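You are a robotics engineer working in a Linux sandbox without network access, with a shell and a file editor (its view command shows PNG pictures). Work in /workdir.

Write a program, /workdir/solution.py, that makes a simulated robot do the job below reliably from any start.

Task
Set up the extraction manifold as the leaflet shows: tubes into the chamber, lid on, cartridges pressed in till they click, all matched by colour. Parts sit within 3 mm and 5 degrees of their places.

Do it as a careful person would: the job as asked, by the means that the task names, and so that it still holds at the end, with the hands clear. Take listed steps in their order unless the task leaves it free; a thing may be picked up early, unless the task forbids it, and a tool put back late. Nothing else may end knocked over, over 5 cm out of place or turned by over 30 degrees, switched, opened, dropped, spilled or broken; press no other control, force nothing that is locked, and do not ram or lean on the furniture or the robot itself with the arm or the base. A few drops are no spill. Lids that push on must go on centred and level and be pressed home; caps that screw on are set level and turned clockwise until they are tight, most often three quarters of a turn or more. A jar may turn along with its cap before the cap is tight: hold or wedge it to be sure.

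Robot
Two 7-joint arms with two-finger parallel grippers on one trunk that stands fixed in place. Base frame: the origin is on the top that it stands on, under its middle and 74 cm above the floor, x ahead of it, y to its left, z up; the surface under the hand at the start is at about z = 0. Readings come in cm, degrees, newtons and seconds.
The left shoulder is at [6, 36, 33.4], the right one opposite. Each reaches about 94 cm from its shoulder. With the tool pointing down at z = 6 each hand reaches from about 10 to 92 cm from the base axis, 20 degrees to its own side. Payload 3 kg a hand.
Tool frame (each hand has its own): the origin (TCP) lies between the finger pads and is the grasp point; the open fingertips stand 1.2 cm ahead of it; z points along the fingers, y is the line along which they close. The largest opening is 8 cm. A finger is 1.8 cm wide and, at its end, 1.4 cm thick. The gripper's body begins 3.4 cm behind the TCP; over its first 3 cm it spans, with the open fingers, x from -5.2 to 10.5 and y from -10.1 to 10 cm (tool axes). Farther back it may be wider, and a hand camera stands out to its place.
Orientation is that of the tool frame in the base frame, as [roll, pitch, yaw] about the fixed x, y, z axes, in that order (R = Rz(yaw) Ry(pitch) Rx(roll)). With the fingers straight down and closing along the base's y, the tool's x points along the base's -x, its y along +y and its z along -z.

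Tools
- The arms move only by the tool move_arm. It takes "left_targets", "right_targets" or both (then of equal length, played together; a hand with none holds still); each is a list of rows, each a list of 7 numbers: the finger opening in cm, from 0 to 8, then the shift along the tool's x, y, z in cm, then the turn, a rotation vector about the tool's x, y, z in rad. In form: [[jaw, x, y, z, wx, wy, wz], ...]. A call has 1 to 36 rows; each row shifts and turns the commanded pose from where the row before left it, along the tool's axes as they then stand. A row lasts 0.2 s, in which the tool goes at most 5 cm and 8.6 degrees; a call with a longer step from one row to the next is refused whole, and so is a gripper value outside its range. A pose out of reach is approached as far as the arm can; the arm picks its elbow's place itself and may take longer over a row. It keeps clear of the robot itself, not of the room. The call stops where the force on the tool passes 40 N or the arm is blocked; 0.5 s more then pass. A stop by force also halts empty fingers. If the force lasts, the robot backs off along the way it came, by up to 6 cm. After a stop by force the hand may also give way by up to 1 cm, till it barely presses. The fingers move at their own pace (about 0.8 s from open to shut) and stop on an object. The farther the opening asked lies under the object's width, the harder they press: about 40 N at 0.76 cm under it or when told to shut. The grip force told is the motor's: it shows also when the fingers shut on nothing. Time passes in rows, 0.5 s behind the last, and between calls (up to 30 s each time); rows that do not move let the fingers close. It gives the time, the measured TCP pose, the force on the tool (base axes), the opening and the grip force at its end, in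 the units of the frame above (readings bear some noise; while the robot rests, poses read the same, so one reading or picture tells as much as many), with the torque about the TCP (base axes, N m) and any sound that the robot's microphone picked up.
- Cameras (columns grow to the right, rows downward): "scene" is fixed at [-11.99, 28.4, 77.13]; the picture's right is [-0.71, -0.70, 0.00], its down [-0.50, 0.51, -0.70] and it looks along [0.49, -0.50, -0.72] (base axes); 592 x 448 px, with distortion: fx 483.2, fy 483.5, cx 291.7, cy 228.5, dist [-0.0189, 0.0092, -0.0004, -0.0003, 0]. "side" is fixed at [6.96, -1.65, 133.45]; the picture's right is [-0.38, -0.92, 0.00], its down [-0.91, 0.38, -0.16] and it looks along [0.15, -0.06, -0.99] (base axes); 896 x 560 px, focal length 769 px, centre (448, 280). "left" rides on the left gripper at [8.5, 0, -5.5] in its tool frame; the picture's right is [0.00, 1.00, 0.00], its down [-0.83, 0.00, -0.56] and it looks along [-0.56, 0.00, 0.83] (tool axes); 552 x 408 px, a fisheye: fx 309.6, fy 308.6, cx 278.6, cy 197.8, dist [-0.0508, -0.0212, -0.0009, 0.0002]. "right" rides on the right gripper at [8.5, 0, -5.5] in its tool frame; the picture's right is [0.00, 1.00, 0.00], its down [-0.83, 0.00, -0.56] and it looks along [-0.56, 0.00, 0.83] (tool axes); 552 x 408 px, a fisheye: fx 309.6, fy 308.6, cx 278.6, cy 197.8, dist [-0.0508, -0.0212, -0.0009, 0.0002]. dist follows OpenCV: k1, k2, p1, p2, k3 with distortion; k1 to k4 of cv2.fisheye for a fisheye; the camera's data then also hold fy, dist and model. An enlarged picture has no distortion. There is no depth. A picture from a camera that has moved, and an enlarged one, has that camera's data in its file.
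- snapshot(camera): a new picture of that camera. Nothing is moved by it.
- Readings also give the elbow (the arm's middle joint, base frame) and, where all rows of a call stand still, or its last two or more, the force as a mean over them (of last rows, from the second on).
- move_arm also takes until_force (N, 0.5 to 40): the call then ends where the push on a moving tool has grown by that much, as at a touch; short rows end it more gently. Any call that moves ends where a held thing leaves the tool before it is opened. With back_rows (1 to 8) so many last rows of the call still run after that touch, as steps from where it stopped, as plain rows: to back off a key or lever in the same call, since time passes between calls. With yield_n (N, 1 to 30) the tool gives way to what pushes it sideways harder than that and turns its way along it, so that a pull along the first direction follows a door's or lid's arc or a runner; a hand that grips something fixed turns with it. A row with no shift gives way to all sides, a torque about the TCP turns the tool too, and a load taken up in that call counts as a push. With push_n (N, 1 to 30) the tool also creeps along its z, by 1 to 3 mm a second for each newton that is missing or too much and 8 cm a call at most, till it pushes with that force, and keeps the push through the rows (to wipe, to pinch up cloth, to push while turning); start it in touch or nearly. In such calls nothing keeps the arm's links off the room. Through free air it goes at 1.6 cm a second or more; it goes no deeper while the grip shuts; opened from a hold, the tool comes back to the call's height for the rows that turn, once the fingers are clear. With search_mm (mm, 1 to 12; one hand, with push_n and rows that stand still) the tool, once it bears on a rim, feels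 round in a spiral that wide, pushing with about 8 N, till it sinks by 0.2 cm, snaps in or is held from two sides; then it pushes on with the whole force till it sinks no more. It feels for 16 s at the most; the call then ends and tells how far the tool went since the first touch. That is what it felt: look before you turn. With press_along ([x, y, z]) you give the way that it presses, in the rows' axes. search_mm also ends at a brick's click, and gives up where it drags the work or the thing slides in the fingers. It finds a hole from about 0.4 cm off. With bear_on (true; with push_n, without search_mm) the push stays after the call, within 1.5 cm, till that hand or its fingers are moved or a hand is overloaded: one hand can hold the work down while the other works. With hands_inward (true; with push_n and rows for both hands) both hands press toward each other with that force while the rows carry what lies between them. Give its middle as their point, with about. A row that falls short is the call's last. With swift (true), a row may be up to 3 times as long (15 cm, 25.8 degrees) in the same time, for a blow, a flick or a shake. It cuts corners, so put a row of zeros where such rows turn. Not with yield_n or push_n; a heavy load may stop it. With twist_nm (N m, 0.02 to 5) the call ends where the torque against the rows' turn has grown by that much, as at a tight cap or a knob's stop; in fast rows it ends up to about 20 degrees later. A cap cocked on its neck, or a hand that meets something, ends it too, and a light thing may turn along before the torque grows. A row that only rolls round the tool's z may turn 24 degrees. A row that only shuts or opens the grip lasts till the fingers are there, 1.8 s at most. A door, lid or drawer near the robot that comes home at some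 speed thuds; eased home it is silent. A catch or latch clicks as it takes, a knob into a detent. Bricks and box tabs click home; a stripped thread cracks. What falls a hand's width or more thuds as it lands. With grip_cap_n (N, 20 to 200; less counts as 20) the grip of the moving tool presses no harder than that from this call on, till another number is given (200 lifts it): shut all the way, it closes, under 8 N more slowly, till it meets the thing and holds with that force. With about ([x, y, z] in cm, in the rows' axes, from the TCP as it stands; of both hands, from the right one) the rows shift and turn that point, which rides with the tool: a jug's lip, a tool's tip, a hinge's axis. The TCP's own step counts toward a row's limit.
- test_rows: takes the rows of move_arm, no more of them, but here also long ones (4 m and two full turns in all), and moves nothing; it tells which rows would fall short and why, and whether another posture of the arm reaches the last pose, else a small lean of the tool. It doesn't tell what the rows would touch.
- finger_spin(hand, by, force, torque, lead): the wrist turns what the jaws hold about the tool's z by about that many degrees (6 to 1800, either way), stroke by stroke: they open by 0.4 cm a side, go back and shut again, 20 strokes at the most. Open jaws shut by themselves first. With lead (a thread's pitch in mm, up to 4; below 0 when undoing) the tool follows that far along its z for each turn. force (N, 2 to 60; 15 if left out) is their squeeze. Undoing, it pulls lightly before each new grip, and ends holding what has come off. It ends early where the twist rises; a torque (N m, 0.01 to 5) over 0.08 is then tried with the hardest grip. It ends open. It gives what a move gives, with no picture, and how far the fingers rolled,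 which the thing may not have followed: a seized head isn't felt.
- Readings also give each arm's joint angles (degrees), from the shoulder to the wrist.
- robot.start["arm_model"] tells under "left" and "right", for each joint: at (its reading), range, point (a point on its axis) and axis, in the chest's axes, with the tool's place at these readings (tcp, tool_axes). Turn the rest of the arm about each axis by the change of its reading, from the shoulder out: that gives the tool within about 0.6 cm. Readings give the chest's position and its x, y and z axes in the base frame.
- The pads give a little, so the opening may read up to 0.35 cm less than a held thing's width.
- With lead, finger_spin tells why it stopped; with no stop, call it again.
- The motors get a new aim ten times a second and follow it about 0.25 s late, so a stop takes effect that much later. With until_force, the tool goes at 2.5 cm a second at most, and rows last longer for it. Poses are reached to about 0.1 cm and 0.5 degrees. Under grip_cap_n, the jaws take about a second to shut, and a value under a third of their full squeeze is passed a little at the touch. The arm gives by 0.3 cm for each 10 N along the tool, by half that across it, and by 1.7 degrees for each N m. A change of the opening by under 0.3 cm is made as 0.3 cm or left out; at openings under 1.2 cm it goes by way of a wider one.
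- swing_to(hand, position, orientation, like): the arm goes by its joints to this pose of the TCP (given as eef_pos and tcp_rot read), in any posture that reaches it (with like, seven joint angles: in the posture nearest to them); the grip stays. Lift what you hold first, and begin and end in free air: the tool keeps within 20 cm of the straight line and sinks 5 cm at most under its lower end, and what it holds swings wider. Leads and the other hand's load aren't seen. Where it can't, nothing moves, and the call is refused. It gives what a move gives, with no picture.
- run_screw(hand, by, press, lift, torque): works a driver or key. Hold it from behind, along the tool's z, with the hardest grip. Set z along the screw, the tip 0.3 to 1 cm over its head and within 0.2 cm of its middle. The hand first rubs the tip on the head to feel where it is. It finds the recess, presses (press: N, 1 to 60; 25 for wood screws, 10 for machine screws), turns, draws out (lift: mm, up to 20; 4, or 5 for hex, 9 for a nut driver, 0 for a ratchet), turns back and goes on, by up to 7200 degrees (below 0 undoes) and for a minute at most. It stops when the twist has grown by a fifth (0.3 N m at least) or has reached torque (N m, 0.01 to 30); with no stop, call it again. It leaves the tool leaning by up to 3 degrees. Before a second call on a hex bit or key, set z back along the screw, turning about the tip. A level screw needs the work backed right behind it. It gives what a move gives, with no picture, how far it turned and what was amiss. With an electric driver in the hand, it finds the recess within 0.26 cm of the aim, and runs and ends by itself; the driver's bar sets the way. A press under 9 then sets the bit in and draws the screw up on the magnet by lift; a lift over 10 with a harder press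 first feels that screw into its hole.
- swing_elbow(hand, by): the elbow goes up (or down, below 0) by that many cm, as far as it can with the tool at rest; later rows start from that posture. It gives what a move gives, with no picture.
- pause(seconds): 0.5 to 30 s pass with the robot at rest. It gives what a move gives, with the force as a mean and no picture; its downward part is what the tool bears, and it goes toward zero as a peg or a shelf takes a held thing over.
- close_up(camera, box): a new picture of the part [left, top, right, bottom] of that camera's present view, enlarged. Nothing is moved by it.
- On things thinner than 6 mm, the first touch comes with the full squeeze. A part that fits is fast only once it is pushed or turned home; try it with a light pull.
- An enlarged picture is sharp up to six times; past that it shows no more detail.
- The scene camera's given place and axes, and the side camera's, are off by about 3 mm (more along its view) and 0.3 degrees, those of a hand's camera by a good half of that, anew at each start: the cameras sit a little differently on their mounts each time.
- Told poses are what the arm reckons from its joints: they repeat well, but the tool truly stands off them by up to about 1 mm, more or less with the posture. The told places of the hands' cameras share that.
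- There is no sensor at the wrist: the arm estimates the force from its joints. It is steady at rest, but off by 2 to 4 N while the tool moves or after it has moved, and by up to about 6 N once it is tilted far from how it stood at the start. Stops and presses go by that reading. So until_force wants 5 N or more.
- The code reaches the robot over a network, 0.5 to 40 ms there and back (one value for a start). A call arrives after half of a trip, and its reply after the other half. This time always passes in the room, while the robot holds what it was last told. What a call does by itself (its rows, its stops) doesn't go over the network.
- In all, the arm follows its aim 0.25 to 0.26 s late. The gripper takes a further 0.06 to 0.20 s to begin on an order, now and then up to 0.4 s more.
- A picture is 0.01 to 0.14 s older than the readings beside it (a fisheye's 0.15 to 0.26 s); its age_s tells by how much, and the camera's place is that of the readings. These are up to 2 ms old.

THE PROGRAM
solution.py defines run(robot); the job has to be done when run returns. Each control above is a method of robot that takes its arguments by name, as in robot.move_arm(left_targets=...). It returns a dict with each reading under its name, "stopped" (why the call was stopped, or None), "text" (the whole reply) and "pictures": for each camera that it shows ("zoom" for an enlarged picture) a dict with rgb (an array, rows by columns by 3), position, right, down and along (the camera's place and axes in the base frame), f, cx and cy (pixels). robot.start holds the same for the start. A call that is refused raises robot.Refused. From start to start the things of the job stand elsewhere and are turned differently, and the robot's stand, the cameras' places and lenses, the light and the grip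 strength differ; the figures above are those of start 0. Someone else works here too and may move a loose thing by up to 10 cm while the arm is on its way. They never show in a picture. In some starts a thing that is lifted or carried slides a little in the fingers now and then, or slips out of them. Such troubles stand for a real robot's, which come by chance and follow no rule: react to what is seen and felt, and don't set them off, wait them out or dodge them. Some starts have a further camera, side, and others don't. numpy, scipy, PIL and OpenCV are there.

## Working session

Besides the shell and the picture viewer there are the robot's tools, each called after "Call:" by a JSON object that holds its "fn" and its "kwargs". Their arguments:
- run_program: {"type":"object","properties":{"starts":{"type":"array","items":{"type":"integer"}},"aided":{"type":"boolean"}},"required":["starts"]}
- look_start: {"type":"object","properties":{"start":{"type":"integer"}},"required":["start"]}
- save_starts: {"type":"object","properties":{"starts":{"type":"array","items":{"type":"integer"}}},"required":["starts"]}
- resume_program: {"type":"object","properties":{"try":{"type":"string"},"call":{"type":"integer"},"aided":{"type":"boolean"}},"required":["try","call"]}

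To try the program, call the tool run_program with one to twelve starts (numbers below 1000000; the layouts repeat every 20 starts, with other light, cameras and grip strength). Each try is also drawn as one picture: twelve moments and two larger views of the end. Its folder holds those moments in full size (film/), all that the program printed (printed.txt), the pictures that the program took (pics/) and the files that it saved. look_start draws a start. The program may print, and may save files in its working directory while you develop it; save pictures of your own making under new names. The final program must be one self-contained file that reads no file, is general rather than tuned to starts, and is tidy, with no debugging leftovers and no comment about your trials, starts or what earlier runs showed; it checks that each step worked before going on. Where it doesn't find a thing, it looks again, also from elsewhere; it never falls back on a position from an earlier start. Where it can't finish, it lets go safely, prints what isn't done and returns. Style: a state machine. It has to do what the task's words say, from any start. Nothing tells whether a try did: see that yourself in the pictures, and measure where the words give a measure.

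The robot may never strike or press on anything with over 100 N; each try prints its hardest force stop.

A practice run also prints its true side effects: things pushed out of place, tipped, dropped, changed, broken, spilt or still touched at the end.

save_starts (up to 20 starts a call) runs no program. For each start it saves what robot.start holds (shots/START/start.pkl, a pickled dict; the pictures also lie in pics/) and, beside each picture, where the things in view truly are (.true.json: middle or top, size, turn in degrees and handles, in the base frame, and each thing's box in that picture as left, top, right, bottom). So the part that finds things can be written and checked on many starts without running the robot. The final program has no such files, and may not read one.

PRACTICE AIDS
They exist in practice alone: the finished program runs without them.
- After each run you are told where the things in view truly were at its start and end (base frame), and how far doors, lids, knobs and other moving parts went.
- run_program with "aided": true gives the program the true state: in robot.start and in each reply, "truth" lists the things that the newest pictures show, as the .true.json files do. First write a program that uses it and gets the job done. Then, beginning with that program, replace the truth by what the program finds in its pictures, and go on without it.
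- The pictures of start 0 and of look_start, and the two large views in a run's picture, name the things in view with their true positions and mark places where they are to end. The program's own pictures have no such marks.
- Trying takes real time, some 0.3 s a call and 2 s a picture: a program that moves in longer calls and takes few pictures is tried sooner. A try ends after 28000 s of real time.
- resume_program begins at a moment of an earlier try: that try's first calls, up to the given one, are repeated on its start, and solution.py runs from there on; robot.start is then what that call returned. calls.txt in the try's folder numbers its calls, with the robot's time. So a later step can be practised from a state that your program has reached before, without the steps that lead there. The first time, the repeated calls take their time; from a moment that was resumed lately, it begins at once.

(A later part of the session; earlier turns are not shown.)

Call:
{"fn": "run_program", "kwargs": {"starts": [176,191,167,168,170,172,173,174,175,177,178,179]}}

```text
start 176: the program ran to its end; ended at 780 s after 458 calls; force stops 0; side effects: none; picture: runs/043_start176/film.png
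truly, at the start (base frame, cm): manifold chamber middle [24.0, -3.1, 4.8], turned 171.0 degrees; collection tube middle [27.5, 29.1, 4.6], turned -109.0 degrees; collection tube middle [26.0, 24.9, 4.6], turned -109.0 degrees; collection tube middle [24.6, 20.8, 4.6], turned -109.0 degrees; collection tube middle [23.1, 16.6, 4.6], turned -109.0 degrees; manifold lid middle [23.1, -30.6, 2.6], turned 82.0 degrees; extraction cartridge middle [30.5, -25.0, 1.6], turned 162.0 degrees; extraction cartridge middle [31.3, -30.9, 4.7], turned -97.0 degrees; extraction cartridge middle [30.7, -35.2, 4.7], turned -97.0 degrees; extraction cartridge middle [30.2, -39.6, 4.7], turned -97.0 degrees; manifold leaflet middle [53.9, -2.7, 13.3], turned -93.0 degrees; lens wipe box middle [59.0, -56.0, 3.5], turned -97.0 degrees; cartridge holder middle [25.9, -32.4, 1.0], turned -97.0 degrees
truly, at the end (base frame, cm): manifold chamber middle [24.0, -3.2, 4.8], turned 171.0 degrees; collection tube middle [23.7, -3.1, 4.8], turned -87.0 degrees; collection tube middle [31.7, -4.3, 4.8], turned -146.0 degrees; collection tube middle [19.8, -2.5, 4.8], turned -117.0 degrees; collection tube middle [27.7, -3.7, 4.8], turned -118.0 degrees; manifold lid middle [25.6, -3.3, 10.8], turned 171.0 degrees; extraction cartridge middle [19.8, -2.5, 15.4], turned -38.0 degrees; extraction cartridge middle [23.7, -3.1, 15.4], turned -115.0 degrees; extraction cartridge middle [27.6, -3.7, 15.4], turned -68.0 degrees; extraction cartridge middle [31.6, -4.3, 15.4], turned -119.0 degrees
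The manifold is set up.

start 191: the program ran to its end; ended at 685 s after 413 calls; force stops 0; side effects: none; picture: runs/043_start191/film.png
truly, at the start (base frame, cm): manifold chamber middle [22.5, -8.8, 4.8], turned -160.0 degrees; collection tube middle [23.4, 17.9, 4.6], turned -94.0 degrees; collection tube middle [23.2, 13.5, 4.6], turned -94.0 degrees; collection tube middle [22.9, 9.2, 4.6], turned -94.0 degrees; collection tube middle [22.6, 4.8, 4.6], turned -94.0 degrees; manifold lid middle [24.9, -37.9, 2.6], turned -99.0 degrees; extraction cartridge middle [32.7, -32.5, 4.7], turned -99.0 degrees; extraction cartridge middle [32.0, -36.8, 4.7], turned -99.0 degrees; extraction cartridge middle [31.3, -41.1, 4.7], turned -99.0 degrees; extraction cartridge middle [30.6, -45.5, 4.7], turned -99.0 degrees; manifold leaflet middle [57.7, -16.1, 13.3], turned -90.0 degrees; lens wipe box middle [59.0, -61.0, 3.5], turned -97.0 degrees; cartridge holder middle [26.5, -38.1, 1.0], turned -99.0 degrees
truly, at the end (base frame, cm): manifold chamber middle [22.5, -8.8, 4.8], turned -160.0 degrees; collection tube middle [22.2, -8.9, 4.8], turned -86.0 degrees; collection tube middle [29.8, -6.2, 4.8], turned -147.0 degrees; collection tube middle [18.5, -10.3, 4.8], turned -88.0 degrees; collection tube middle [26.0, -7.5, 4.8], turned -89.0 degrees; manifold lid middle [24.1, -8.2, 10.8], turned -160.0 degrees; extraction cartridge middle [18.4, -10.2, 15.4], turned -92.0 degrees; extraction cartridge middle [22.2, -8.9, 15.4], turned -48.0 degrees; extraction cartridge middle [25.9, -7.5, 15.4], turned -47.0 degrees; extraction cartridge middle [29.7, -6.1, 15.4], turned -88.0 degrees
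The manifold is set up.

start 167: the program ran to its end; ended at 761 s after 480 calls; force stops 0; side effects: none; picture: runs/043_start167/film.png
truly, at the start (base frame, cm): manifold chamber middle [25.7, -0.6, 4.8], turned -155.0 degrees; collection tube middle [31.8, 33.1, 4.6], turned -119.0 degrees; collection tube middle [29.7, 29.3, 4.6], turned -119.0 degrees; collection tube middle [27.5, 25.4, 4.6], turned -119.0 degrees; collection tube middle [25.4, 21.6, 4.6], turned -119.0 degrees; manifold lid middle [22.7, -26.0, 2.6], turned -73.0 degrees; extraction cartridge middle [27.3, -17.7, 4.7], turned -73.0 degrees; extraction cartridge middle [28.6, -21.9, 4.7], turned -73.0 degrees; extraction cartridge middle [31.7, -28.8, 1.6], turned -87.0 degrees; extraction cartridge middle [31.1, -30.3, 4.7], turned -73.0 degrees; manifold leaflet middle [54.0, -3.4, 13.3], turned -90.0 degrees; label tape roll middle [59.0, 49.0, 1.0], turned -90.0 degrees; lens wipe box middle [59.0, -51.0, 3.5], turned -97.0 degrees; collection tube holder middle [28.6, 27.4, 1.7], turned -119.0 degrees
truly, at the end (base frame, cm): manifold chamber middle [25.7, -0.6, 4.8], turned -155.0 degrees; collection tube middle [25.5, -0.7, 4.8], turned -169.0 degrees; collection tube middle [32.8, 2.7, 4.8], turned -94.0 degrees; collection tube middle [21.9, -2.4, 4.8], turned -123.0 degrees; collection tube middle [29.1, 1.0, 4.8], turned -64.0 degrees; manifold lid middle [27.3, 0.2, 10.8], turned -155.0 degrees; extraction cartridge middle [21.8, -2.3, 15.4], turned -55.0 degrees; extraction cartridge middle [25.5, -0.6, 15.4], turned -85.0 degrees; extraction cartridge middle [29.1, 1.0, 15.4], turned 137.0 degrees; extraction cartridge middle [32.7,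 2.8, 15.4], turned -117.0 degrees
The manifold is set up.

start 168: the program ran to its end; ended at 651 s after 407 calls; force stops 0; side effects: none; picture: runs/043_start168/film.png
truly, at the start (base frame, cm): manifold chamber middle [32.2, 3.8, 4.8], turned 162.0 degrees; collection tube middle [34.4, 29.9, 4.6], turned -116.0 degrees; collection tube middle [32.5, 25.9, 4.6], turned -116.0 degrees; collection tube middle [30.6, 22.0, 4.6], turned -116.0 degrees; collection tube middle [28.7, 18.0, 4.6], turned -116.0 degrees; manifold lid middle [28.1, -20.5, 2.6], turned -86.0 degrees; extraction cartridge middle [34.4, -13.4, 4.7], turned -86.0 degrees; extraction cartridge middle [34.7, -17.8, 4.7], turned -86.0 degrees; extraction cartridge middle [35.0, -22.2, 4.7], turned -86.0 degrees; extraction cartridge middle [35.4, -26.6, 4.7], turned -86.0 degrees; manifold leaflet middle [58.0, -2.3, 13.3], turned -97.0 degrees; collection tube holder middle [31.5, 24.0, 1.7], turned -116.0 degrees; lens wipe box middle [64.0, -46.0, 3.5], turned -97.0 degrees; label tape roll middle [64.0, 54.0, 1.0], turned -90.0 degrees; cartridge holder middle [29.7, -20.4, 1.0], turned -86.0 degrees
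truly, at the end (base frame, cm): manifold chamber middle [32.2, 3.8, 4.8], turned 162.0 degrees; collection tube middle [32.0, 3.8, 4.8], turned -89.0 degrees; collection tube middle [39.6, 1.4, 4.8], turned -149.0 degrees; collection tube middle [28.1, 5.1, 4.8], turned 47.0 degrees; collection tube middle [35.8, 2.6, 4.8], turned -118.0 degrees; manifold lid middle [33.9, 3.2, 10.8], turned 162.0 degrees; extraction cartridge middle [28.2, 5.1, 15.4], turned -93.0 degrees; extraction cartridge middle [32.0, 3.8, 15.4], turned -58.0 degrees; extraction cartridge middle [35.8, 2.6, 15.4], turned -150.0 degrees; extraction cartridge middle [39.5, 1.3, 15.4], turned -51.0 degrees
The manifold is set up.

start 170: the program ran to its end; ended at 718 s after 443 calls; force stops 0; side effects: none; picture: runs/043_start170/film.png
truly, at the start (base frame, cm): manifold chamber middle [34.3, -4.5, 4.8], turned 88.0 degrees; collection tube middle [29.3, 28.8, 4.6], turned -54.0 degrees; collection tube middle [31.9, 25.2, 4.6], turned -54.0 degrees; collection tube middle [34.5, 21.7, 4.6], turned -54.0 degrees; collection tube middle [37.0, 18.1, 4.6], turned -54.0 degrees; manifold lid middle [27.6, -29.9, 2.6], turned -89.0 degrees; extraction cartridge middle [34.3, -23.2, 4.7], turned -89.0 degrees; extraction cartridge middle [35.9, -29.6, 1.5], turned -66.0 degrees; extraction cartridge middle [34.4, -32.0, 4.7], turned -89.0 degrees; extraction cartridge middle [34.5, -36.4, 4.7], turned -89.0 degrees; manifold leaflet middle [59.9, -9.7, 13.3], turned -98.0 degrees; collection tube holder middle [33.2, 23.4, 1.7], turned -54.0 degrees; lens wipe box middle [64.0, -56.0, 3.5], turned -97.0 degrees; label tape roll middle [64.0, 44.0, 1.0], turned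 -90.0 degrees
truly, at the end (base frame, cm): manifold chamber middle [34.3, -4.5, 4.8], turned 88.0 degrees; collection tube middle [34.3, -4.2, 4.8], turned 4.0 degrees; collection tube middle [34.0, -12.2, 4.8], turned 34.0 degrees; collection tube middle [34.5, -0.2, 4.8], turned -56.0 degrees; collection tube middle [34.2, -8.3, 4.8], turned -41.0 degrees; manifold lid middle [34.2, -6.2, 10.8], turned 88.0 degrees; extraction cartridge middle [34.5, -0.2, 15.4], turned -25.0 degrees; extraction cartridge middle [34.3, -4.2, 15.4], turned -32.0 degrees; extraction cartridge middle [34.1, -8.2, 15.4], turned -40.0 degrees; extraction cartridge middle [34.0, -12.2, 15.4], turned -137.0 degrees
The manifold is set up.

start 172: the program ran to its end; ended at 743 s after 464 calls; force stops 0; side effects: none; picture: runs/043_start172/film.png
truly, at the start (base frame, cm): manifold chamber middle [27.9, -0.1, 4.8], turned 50.0 degrees; collection tube middle [27.7, 32.8, 4.6], turned -113.0 degrees; collection tube middle [26.0, 28.8, 4.6], turned -113.0 degrees; collection tube middle [24.2, 24.7, 4.6], turned -113.0 degrees; collection tube middle [22.5, 20.7, 4.6], turned -113.0 degrees; manifold lid middle [23.7, -25.6, 2.6], turned -95.0 degrees; extraction cartridge middle [31.0, -19.5, 4.7], turned -95.0 degrees; extraction cartridge middle [30.6, -23.9, 4.7], turned -95.0 degrees; extraction cartridge middle [30.3, -28.3, 4.7], turned -95.0 degrees; extraction cartridge middle [36.2, -35.1, 0.9], turned 160.0 degrees; manifold leaflet middle [54.5, -2.8, 13.3], turned -98.0 degrees; lens wipe box middle [59.0, -51.0, 3.5], turned -97.0 degrees
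truly, at the end (base frame, cm): manifold chamber middle [27.9, -0.1, 4.8], turned 50.0 degrees; collection tube middle [28.0, 0.1, 4.8], turned -153.0 degrees; collection tube middle [22.9, -6.0, 4.8], turned -93.0 degrees; collection tube middle [30.7, 3.2, 4.8], turned -169.0 degrees; collection tube middle [25.4, -3.0, 4.8], turned -111.0 degrees; manifold lid middle [26.7, -1.4, 10.8], turned 50.0 degrees; extraction cartridge middle [30.5, 3.2, 15.4], turned -83.0 degrees; extraction cartridge middle [28.0, 0.1, 15.4], turned -97.0 degrees; extraction cartridge middle [25.4, -2.9, 15.4], turned -78.0 degrees; extraction cartridge middle [22.8, -5.9, 15.4], turned 162.0 degrees
The manifold is set up.

start 173: the program ran to its end; ended at 639 s after 419 calls; force stops 0; side effects: none; picture: runs/043_start173/film.png
truly, at the start (base frame, cm): manifold chamber middle [30.9, 5.1, 4.8], turned -138.0 degrees; collection tube middle [24.4, 37.1, 4.6], turned -68.0 degrees; collection tube middle [26.0, 33.0, 4.6], turned -68.0 degrees; collection tube middle [27.6, 29.0, 4.6], turned -68.0 degrees; collection tube middle [29.2, 24.9, 4.6], turned -68.0 degrees; manifold lid middle [22.7, -19.7, 2.6], turned -101.0 degrees; extraction cartridge middle [30.6, -14.5, 4.7], turned -101.0 degrees; extraction cartridge middle [29.8, -18.8, 4.7], turned -101.0 degrees; extraction cartridge middle [28.9, -23.1, 4.7], turned -101.0 degrees; extraction cartridge middle [28.1, -27.5, 4.7], turned -101.0 degrees; manifold leaflet middle [55.5, 10.3, 13.3], turned -93.0 degrees; label tape roll middle [59.0, 54.0, 1.0], turned -90.0 degrees; lens wipe box middle [59.0, -46.0, 3.5], turned -97.0 degrees
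truly, at the end (base frame, cm): manifold chamber middle [30.9, 5.1, 4.8], turned -138.0 degrees; collection tube middle [30.7, 4.9, 4.8], turned -71.0 degrees; collection tube middle [36.6, 10.3, 4.8], turned 21.0 degrees; collection tube middle [27.7, 2.2, 4.8], turned -130.0 degrees; collection tube middle [33.7, 7.6, 4.8], turned -41.0 degrees; manifold lid middle [32.2, 6.3, 10.8], turned -138.0 degrees; extraction cartridge middle [27.7, 2.3, 15.4], turned -92.0 degrees; extraction cartridge middle [30.7, 5.0, 15.4], turned -112.0 degrees; extraction cartridge middle [33.7, 7.7, 15.4], turned -70.0 degrees; extraction cartridge middle [36.6, 10.4, 15.4], turned -115.0 degrees
The manifold is set up.

start 174: the program ran to its end; ended at 705 s after 441 calls; force stops 0; side effects: none; picture: runs/043_start174/film.png
truly, at the start (base frame, cm): manifold chamber middle [27.9, -3.2, 4.8], turned 162.0 degrees; collection tube middle [32.8, 31.4, 4.6], turned -123.0 degrees; collection tube middle [30.5, 27.7, 4.6], turned -123.0 degrees; collection tube middle [28.1, 24.0, 4.6], turned -123.0 degrees; collection tube middle [25.7, 20.3, 4.6], turned -123.0 degrees; manifold lid middle [22.2, -24.6, 2.6], turned -85.0 degrees; extraction cartridge middle [28.4, -17.5, 4.7], turned -85.0 degrees; extraction cartridge middle [28.8, -21.9, 4.7], turned -85.0 degrees; extraction cartridge middle [29.1, -26.3, 4.7], turned -85.0 degrees; extraction cartridge middle [29.5, -30.6, 4.7], turned -85.0 degrees; manifold leaflet middle [55.8, -2.7, 13.3], turned -90.0 degrees; cartridge holder middle [23.8, -24.5, 1.0], turned -85.0 degrees; collection tube holder middle [29.3, 25.8, 1.7], turned -123.0 degrees; lens wipe box middle [59.0, -51.0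, 3.5], turned -97.0 degrees
truly, at the end (base frame, cm): manifold chamber middle [27.9, -3.2, 4.8], turned 162.0 degrees; collection tube middle [27.7, -3.1, 4.8], turned -94.0 degrees; collection tube middle [35.3, -5.6, 4.8], turned -140.0 degrees; collection tube middle [23.9, -1.8, 4.8], turned -154.0 degrees; collection tube middle [31.5, -4.3, 4.8], turned -110.0 degrees; manifold lid middle [29.5, -3.7, 10.8], turned 162.0 degrees; extraction cartridge middle [23.8, -1.8, 15.4], turned -101.0 degrees; extraction cartridge middle [27.6, -3.1, 15.4], turned -42.0 degrees; extraction cartridge middle [31.4, -4.3, 15.4], turned -145.0 degrees; extraction cartridge middle [35.2, -5.6, 15.4], turned -57.0 degrees
The manifold is set up.

start 175: the program ran to its end; ended at 808 s after 480 calls; force stops 0; side effects: none; picture: runs/043_start175/film.png
truly, at the start (base frame, cm): manifold chamber middle [24.7, 8.0, 4.8], turned -97.0 degrees; collection tube middle [26.8, 40.3, 4.6], turned -108.0 degrees; collection tube middle [25.4, 36.1, 4.6], turned -108.0 degrees; collection tube middle [24.0, 32.0, 4.6], turned -108.0 degrees; collection tube middle [22.6, 27.8, 4.6], turned -108.0 degrees; manifold lid middle [22.7, -15.5, 2.6], turned -89.0 degrees; extraction cartridge middle [29.4, -8.8, 4.7], turned -89.0 degrees; extraction cartridge middle [29.5, -13.2, 4.7], turned -89.0 degrees; extraction cartridge middle [30.5, -19.3, 1.6], turned -46.0 degrees; extraction cartridge middle [29.5, -27.2, 1.2], turned -118.0 degrees; manifold leaflet middle [49.4, -1.5, 13.3], turned -85.0 degrees; label tape roll middle [59.0, 59.0, 1.0], turned -90.0 degrees; collection tube holder middle [24.7, 34.0, 1.7], turned -108.0 degrees
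truly, at the end (base frame, cm): manifold chamber middle [24.7, 8.0, 4.8], turned -97.0 degrees; collection tube middle [24.7, 7.7, 4.8], turned -160.0 degrees; collection tube middle [25.6, 15.7, 4.8], turned -53.0 degrees; collection tube middle [24.3, 3.7, 4.8], turned 133.0 degrees; collection tube middle [25.2, 11.7, 4.8], turned -84.0 degrees; manifold lid middle [24.9, 9.7, 10.8], turned -97.0 degrees; extraction cartridge middle [24.2, 3.7, 15.4], turned -149.0 degrees; extraction cartridge middle [24.7, 7.7, 15.4], turned -75.0 degrees; extraction cartridge middle [25.3, 11.8, 15.4], turned 61.0 degrees; extraction cartridge middle [25.6, 15.7, 15.4], turned 88.0 degrees
The manifold is set up.

start 177: the program ran to its end; ended at 783 s after 489 calls; force stops 0; side effects: none; picture: runs/043_start177/film.png
truly, at the start (base frame, cm): manifold chamber middle [30.7, -2.7, 4.8], turned 21.0 degrees; collection tube middle [28.0, 29.0, 4.6], turned -67.0 degrees; collection tube middle [29.7, 25.0, 4.6], turned -67.0 degrees; collection tube middle [31.5, 20.9, 4.6], turned -67.0 degrees; collection tube middle [33.2, 16.9, 4.6], turned -67.0 degrees; manifold lid middle [27.2, -27.5, 2.6], turned -87.0 degrees; extraction cartridge middle [33.6, -20.5, 4.7], turned -87.0 degrees; extraction cartridge middle [33.8, -24.9, 4.7], turned -87.0 degrees; extraction cartridge middle [34.1, -29.3, 4.7], turned -87.0 degrees; extraction cartridge middle [34.7, -37.3, 1.6], turned -103.0 degrees; manifold leaflet middle [60.0, 3.4, 13.3], turned -85.0 degrees; label tape roll middle [64.0, 44.0, 1.0], turned -90.0 degrees; lens wipe box middle [64.0, -56.0, 3.5], turned -97.0 degrees; collection tube holder middle [30.6, 23.0, 1.7],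 turned -67.0 degrees
truly, at the end (base frame, cm): manifold chamber middle [30.7, -2.7, 4.8], turned 21.0 degrees; collection tube middle [30.9, -2.6, 4.8], turned -59.0 degrees; collection tube middle [23.4, -5.6, 4.8], turned -46.0 degrees; collection tube middle [34.6, -1.2, 4.8], turned -119.0 degrees; collection tube middle [27.2, -4.1, 4.8], turned -60.0 degrees; manifold lid middle [29.0, -3.4, 10.8], turned 21.0 degrees; extraction cartridge middle [34.6, -1.3, 15.4], turned -68.0 degrees; extraction cartridge middle [31.0, -2.7, 15.5], turned -46.0 degrees; extraction cartridge middle [27.2, -4.2, 15.4], turned -91.0 degrees; extraction cartridge middle [23.4, -5.6, 15.4], turned 129.0 degrees
The manifold is set up.

start 178: the program ran to its end; ended at 1237 s after 648 calls; force stops 0; side effects: none; picture: runs/043_start178/film.png
truly, at the start (base frame, cm): manifold chamber middle [26.1, 0.6, 4.8], turned 86.0 degrees; collection tube middle [28.0, 34.1, 4.6], turned -83.0 degrees; collection tube middle [28.6, 29.8, 4.6], turned -83.0 degrees; collection tube middle [29.1, 25.4, 4.6], turned -83.0 degrees; collection tube middle [29.7, 21.0, 4.6], turned -83.0 degrees; manifold lid middle [25.1, -26.3, 2.6], turned -84.0 degrees; extraction cartridge middle [32.2, -16.6, 1.6], turned 54.0 degrees; extraction cartridge middle [33.1, -20.4, 1.5], turned 108.0 degrees; extraction cartridge middle [32.1, -27.8, 4.7], turned -84.0 degrees; extraction cartridge middle [33.5, -37.8, 0.9], turned -65.0 degrees; manifold leaflet middle [52.4, -4.0, 13.3], turned -91.0 degrees; label tape roll middle [59.0, 49.0, 1.0], turned -90.0 degrees; collection tube holder middle [28.8, 27.6, 1.7], turned -83.0 degrees; lens wipe box middle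 [59.0, -51.0, 3.5], turned -97.0 degrees; cartridge holder middle [26.7, -26.1, 1.0], turned -84.0 degrees
truly, at the end (base frame, cm): manifold chamber middle [26.2, 0.5, 4.8], turned 86.0 degrees; collection tube middle [26.2, 0.8, 4.8], turned -55.0 degrees; collection tube middle [25.6, -7.2, 4.8], turned -18.0 degrees; collection tube middle [26.4, 4.8, 4.8], turned 125.0 degrees; collection tube middle [25.9, -3.2, 4.8], turned -43.0 degrees; manifold lid middle [26.0, -1.2, 10.8], turned 86.0 degrees; extraction cartridge middle [26.4, 4.7, 15.4], turned 19.0 degrees; extraction cartridge middle [26.1, 0.7, 15.4], turned -128.0 degrees; extraction cartridge middle [25.9, -3.2, 15.4], turned -86.0 degrees; extraction cartridge middle [25.6, -7.2, 15.4], turned -60.0 degrees
fetch: the blue cartridge slipped out of the fingers
choose: the blue cartridge cannot be reached
choose: the blue cartridge cannot be reached
The manifold is set up.

start 179: the program ran to its end; ended at 1117 s after 621 calls; force stops 0; side effects: none; picture: runs/043_start179/film.png
truly, at the start (base frame, cm): manifold chamber middle [27.6, 4.5, 4.8], turned -32.0 degrees; collection tube middle [27.0, 38.5, 4.6], turned -94.0 degrees; collection tube middle [26.7, 34.1, 4.6], turned -94.0 degrees; collection tube middle [26.4, 29.7, 4.6], turned -94.0 degrees; collection tube middle [26.1, 25.3, 4.6], turned -94.0 degrees; manifold lid middle [22.6, -19.6, 2.6], turned -95.0 degrees; extraction cartridge middle [31.7, -8.1, 0.9], turned 97.0 degrees; extraction cartridge middle [29.6, -18.1, 4.7], turned -95.0 degrees; extraction cartridge middle [29.2, -22.5, 4.7], turned -95.0 degrees; extraction cartridge middle [29.7, -29.3, 1.6], turned -7.0 degrees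; manifold leaflet middle [54.7, 5.0, 13.3], turned -91.0 degrees; label tape roll middle [59.0, 54.0, 1.0], turned -90.0 degrees; lens wipe box middle [59.0, -46.0, 3.5], turned -97.0 degrees; collection tube holder middle [26.6, 31.9, 1.7], turned -94.0 degrees
truly, at the end (base frame, cm): manifold chamber middle [27.6, 4.5, 4.8], turned -32.0 degrees; collection tube middle [27.9, 4.4, 4.8], turned -80.0 degrees; collection tube middle [21.1, 8.5, 4.8], turned 100.0 degrees; collection tube middle [31.3, 2.2, 4.8], turned -66.0 degrees; collection tube middle [24.5, 6.5, 4.8], turned -140.0 degrees; manifold lid middle [26.1, 5.4, 10.8], turned -32.0 degrees; extraction cartridge middle [31.2, 2.2, 15.4], turned -14.0 degrees; extraction cartridge middle [27.8, 4.4, 15.4], turned -159.0 degrees; extraction cartridge middle [24.4, 6.5, 15.4], turned -175.0 degrees; extraction cartridge middle [21.0, 8.6, 15.4], turned 171.0 degrees
fetch: the lid slipped out of the fingers
fetch: the lid slipped out of the fingers
The manifold is set up.
```

```bash
cd /workdir && python3 dev/sum.py 043 | grep -v low: | grep -E "##|TROUBLE|CRASH|LIFT_OFF"; grep -n -E "TROUBLE|State|SURVEY|CHOOSE" runs/043_start178/log.txt | sed -n 1,200p | cut -c1-170 | grep -n -B12 -A25 "slipped" | head -120
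```

```text
## 043_start167
 bc#218: i (l t0 d1.4 o3.2) f a F P LIFT_OFF a F P P snap P g WITHDRAW c 
## 043_start168
## 043_start170
## 043_start172
## 043_start173
## 043_start174
 yc#271: i (l t0 d1.4 o3.2) f a F P LIFT_OFF a F P h0.45 snap P g WITHDRAW c 
## 043_start175
 bc#212: i (l t0 d1.4 o3.2) f a F P LIFT_OFF a F P P snap P g WITHDRAW c 
## 043_start176
## 043_start177
## 043_start178
   L835 !! TROUBLE fetch the blue cartridge slipped out of the fingers
   L975 !! TROUBLE choose the blue cartridge cannot be reached
   L1010 !! TROUBLE choose the blue cartridge cannot be reached
## 043_start179
   L509 !! TROUBLE fetch the lid slipped out of the fingers
   L566 !! TROUBLE fetch the lid slipped out of the fingers
 yc#365: i (l t-10 d1.4 o3.2) f a F P P P P LIFT_OFF a F P h0.50 P snap P g WITHDRAW c 
## 043_start191
10-494:== CHOOSE red tube #180 real 477
11-514:== CHOOSE lid #199 real 504
12-538:== CHOOSE lid #216 real 536
13-557:== CHOOSE yellow cartridge #232 real 557
14-619:== CHOOSE yellow cartridge #270 real 642
15-658:== CHOOSE green cartridge #287 real 685
16-666:== CHOOSE green cartridge #293 real 722
17-698:== CHOOSE green cartridge #310 real 784
18-712:== CHOOSE green cartridge #324 real 828
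19-761:== CHOOSE green cartridge #354 real 907
20-796:== CHOOSE blue cartridge #374 real 954
21-805:== CHOOSE blue cartridge #380 real 977
22:835:!! TROUBLE fetch the blue cartridge slipped out of the fingers
23-841:== SURVEY blue cartridge #400 real 1033
24-873:== CHOOSE blue cartridge #428 real 1073
25-909:== CHOOSE red cartridge #447 real 1135
26-922:== CHOOSE red cartridge #461 real 1167
27-974:== CHOOSE red cartridge #494 real 1239
28-975:!! TROUBLE choose the blue cartridge cannot be reached
29-979:== SURVEY blue cartridge #496 real 1246
30-1009:== CHOOSE blue cartridge #524 real 1287
31-1010:!! TROUBLE choose the blue cartridge cannot be reached
32-1016:== SURVEY blue cartridge #527 real 1300
33-1048:== CHOOSE blue cartridge #555 real 1342
34-1077:== CHOOSE blue cartridge #574 real 1392
35-1086:== CHOOSE blue cartridge #581 real 1423
36-1114:== CHOOSE blue cartridge #598 real 1465
37-1126:== CHOOSE blue cartridge #612 real 1496
38-1184:== CHOOSE blue cartridge #647 real 1594
```

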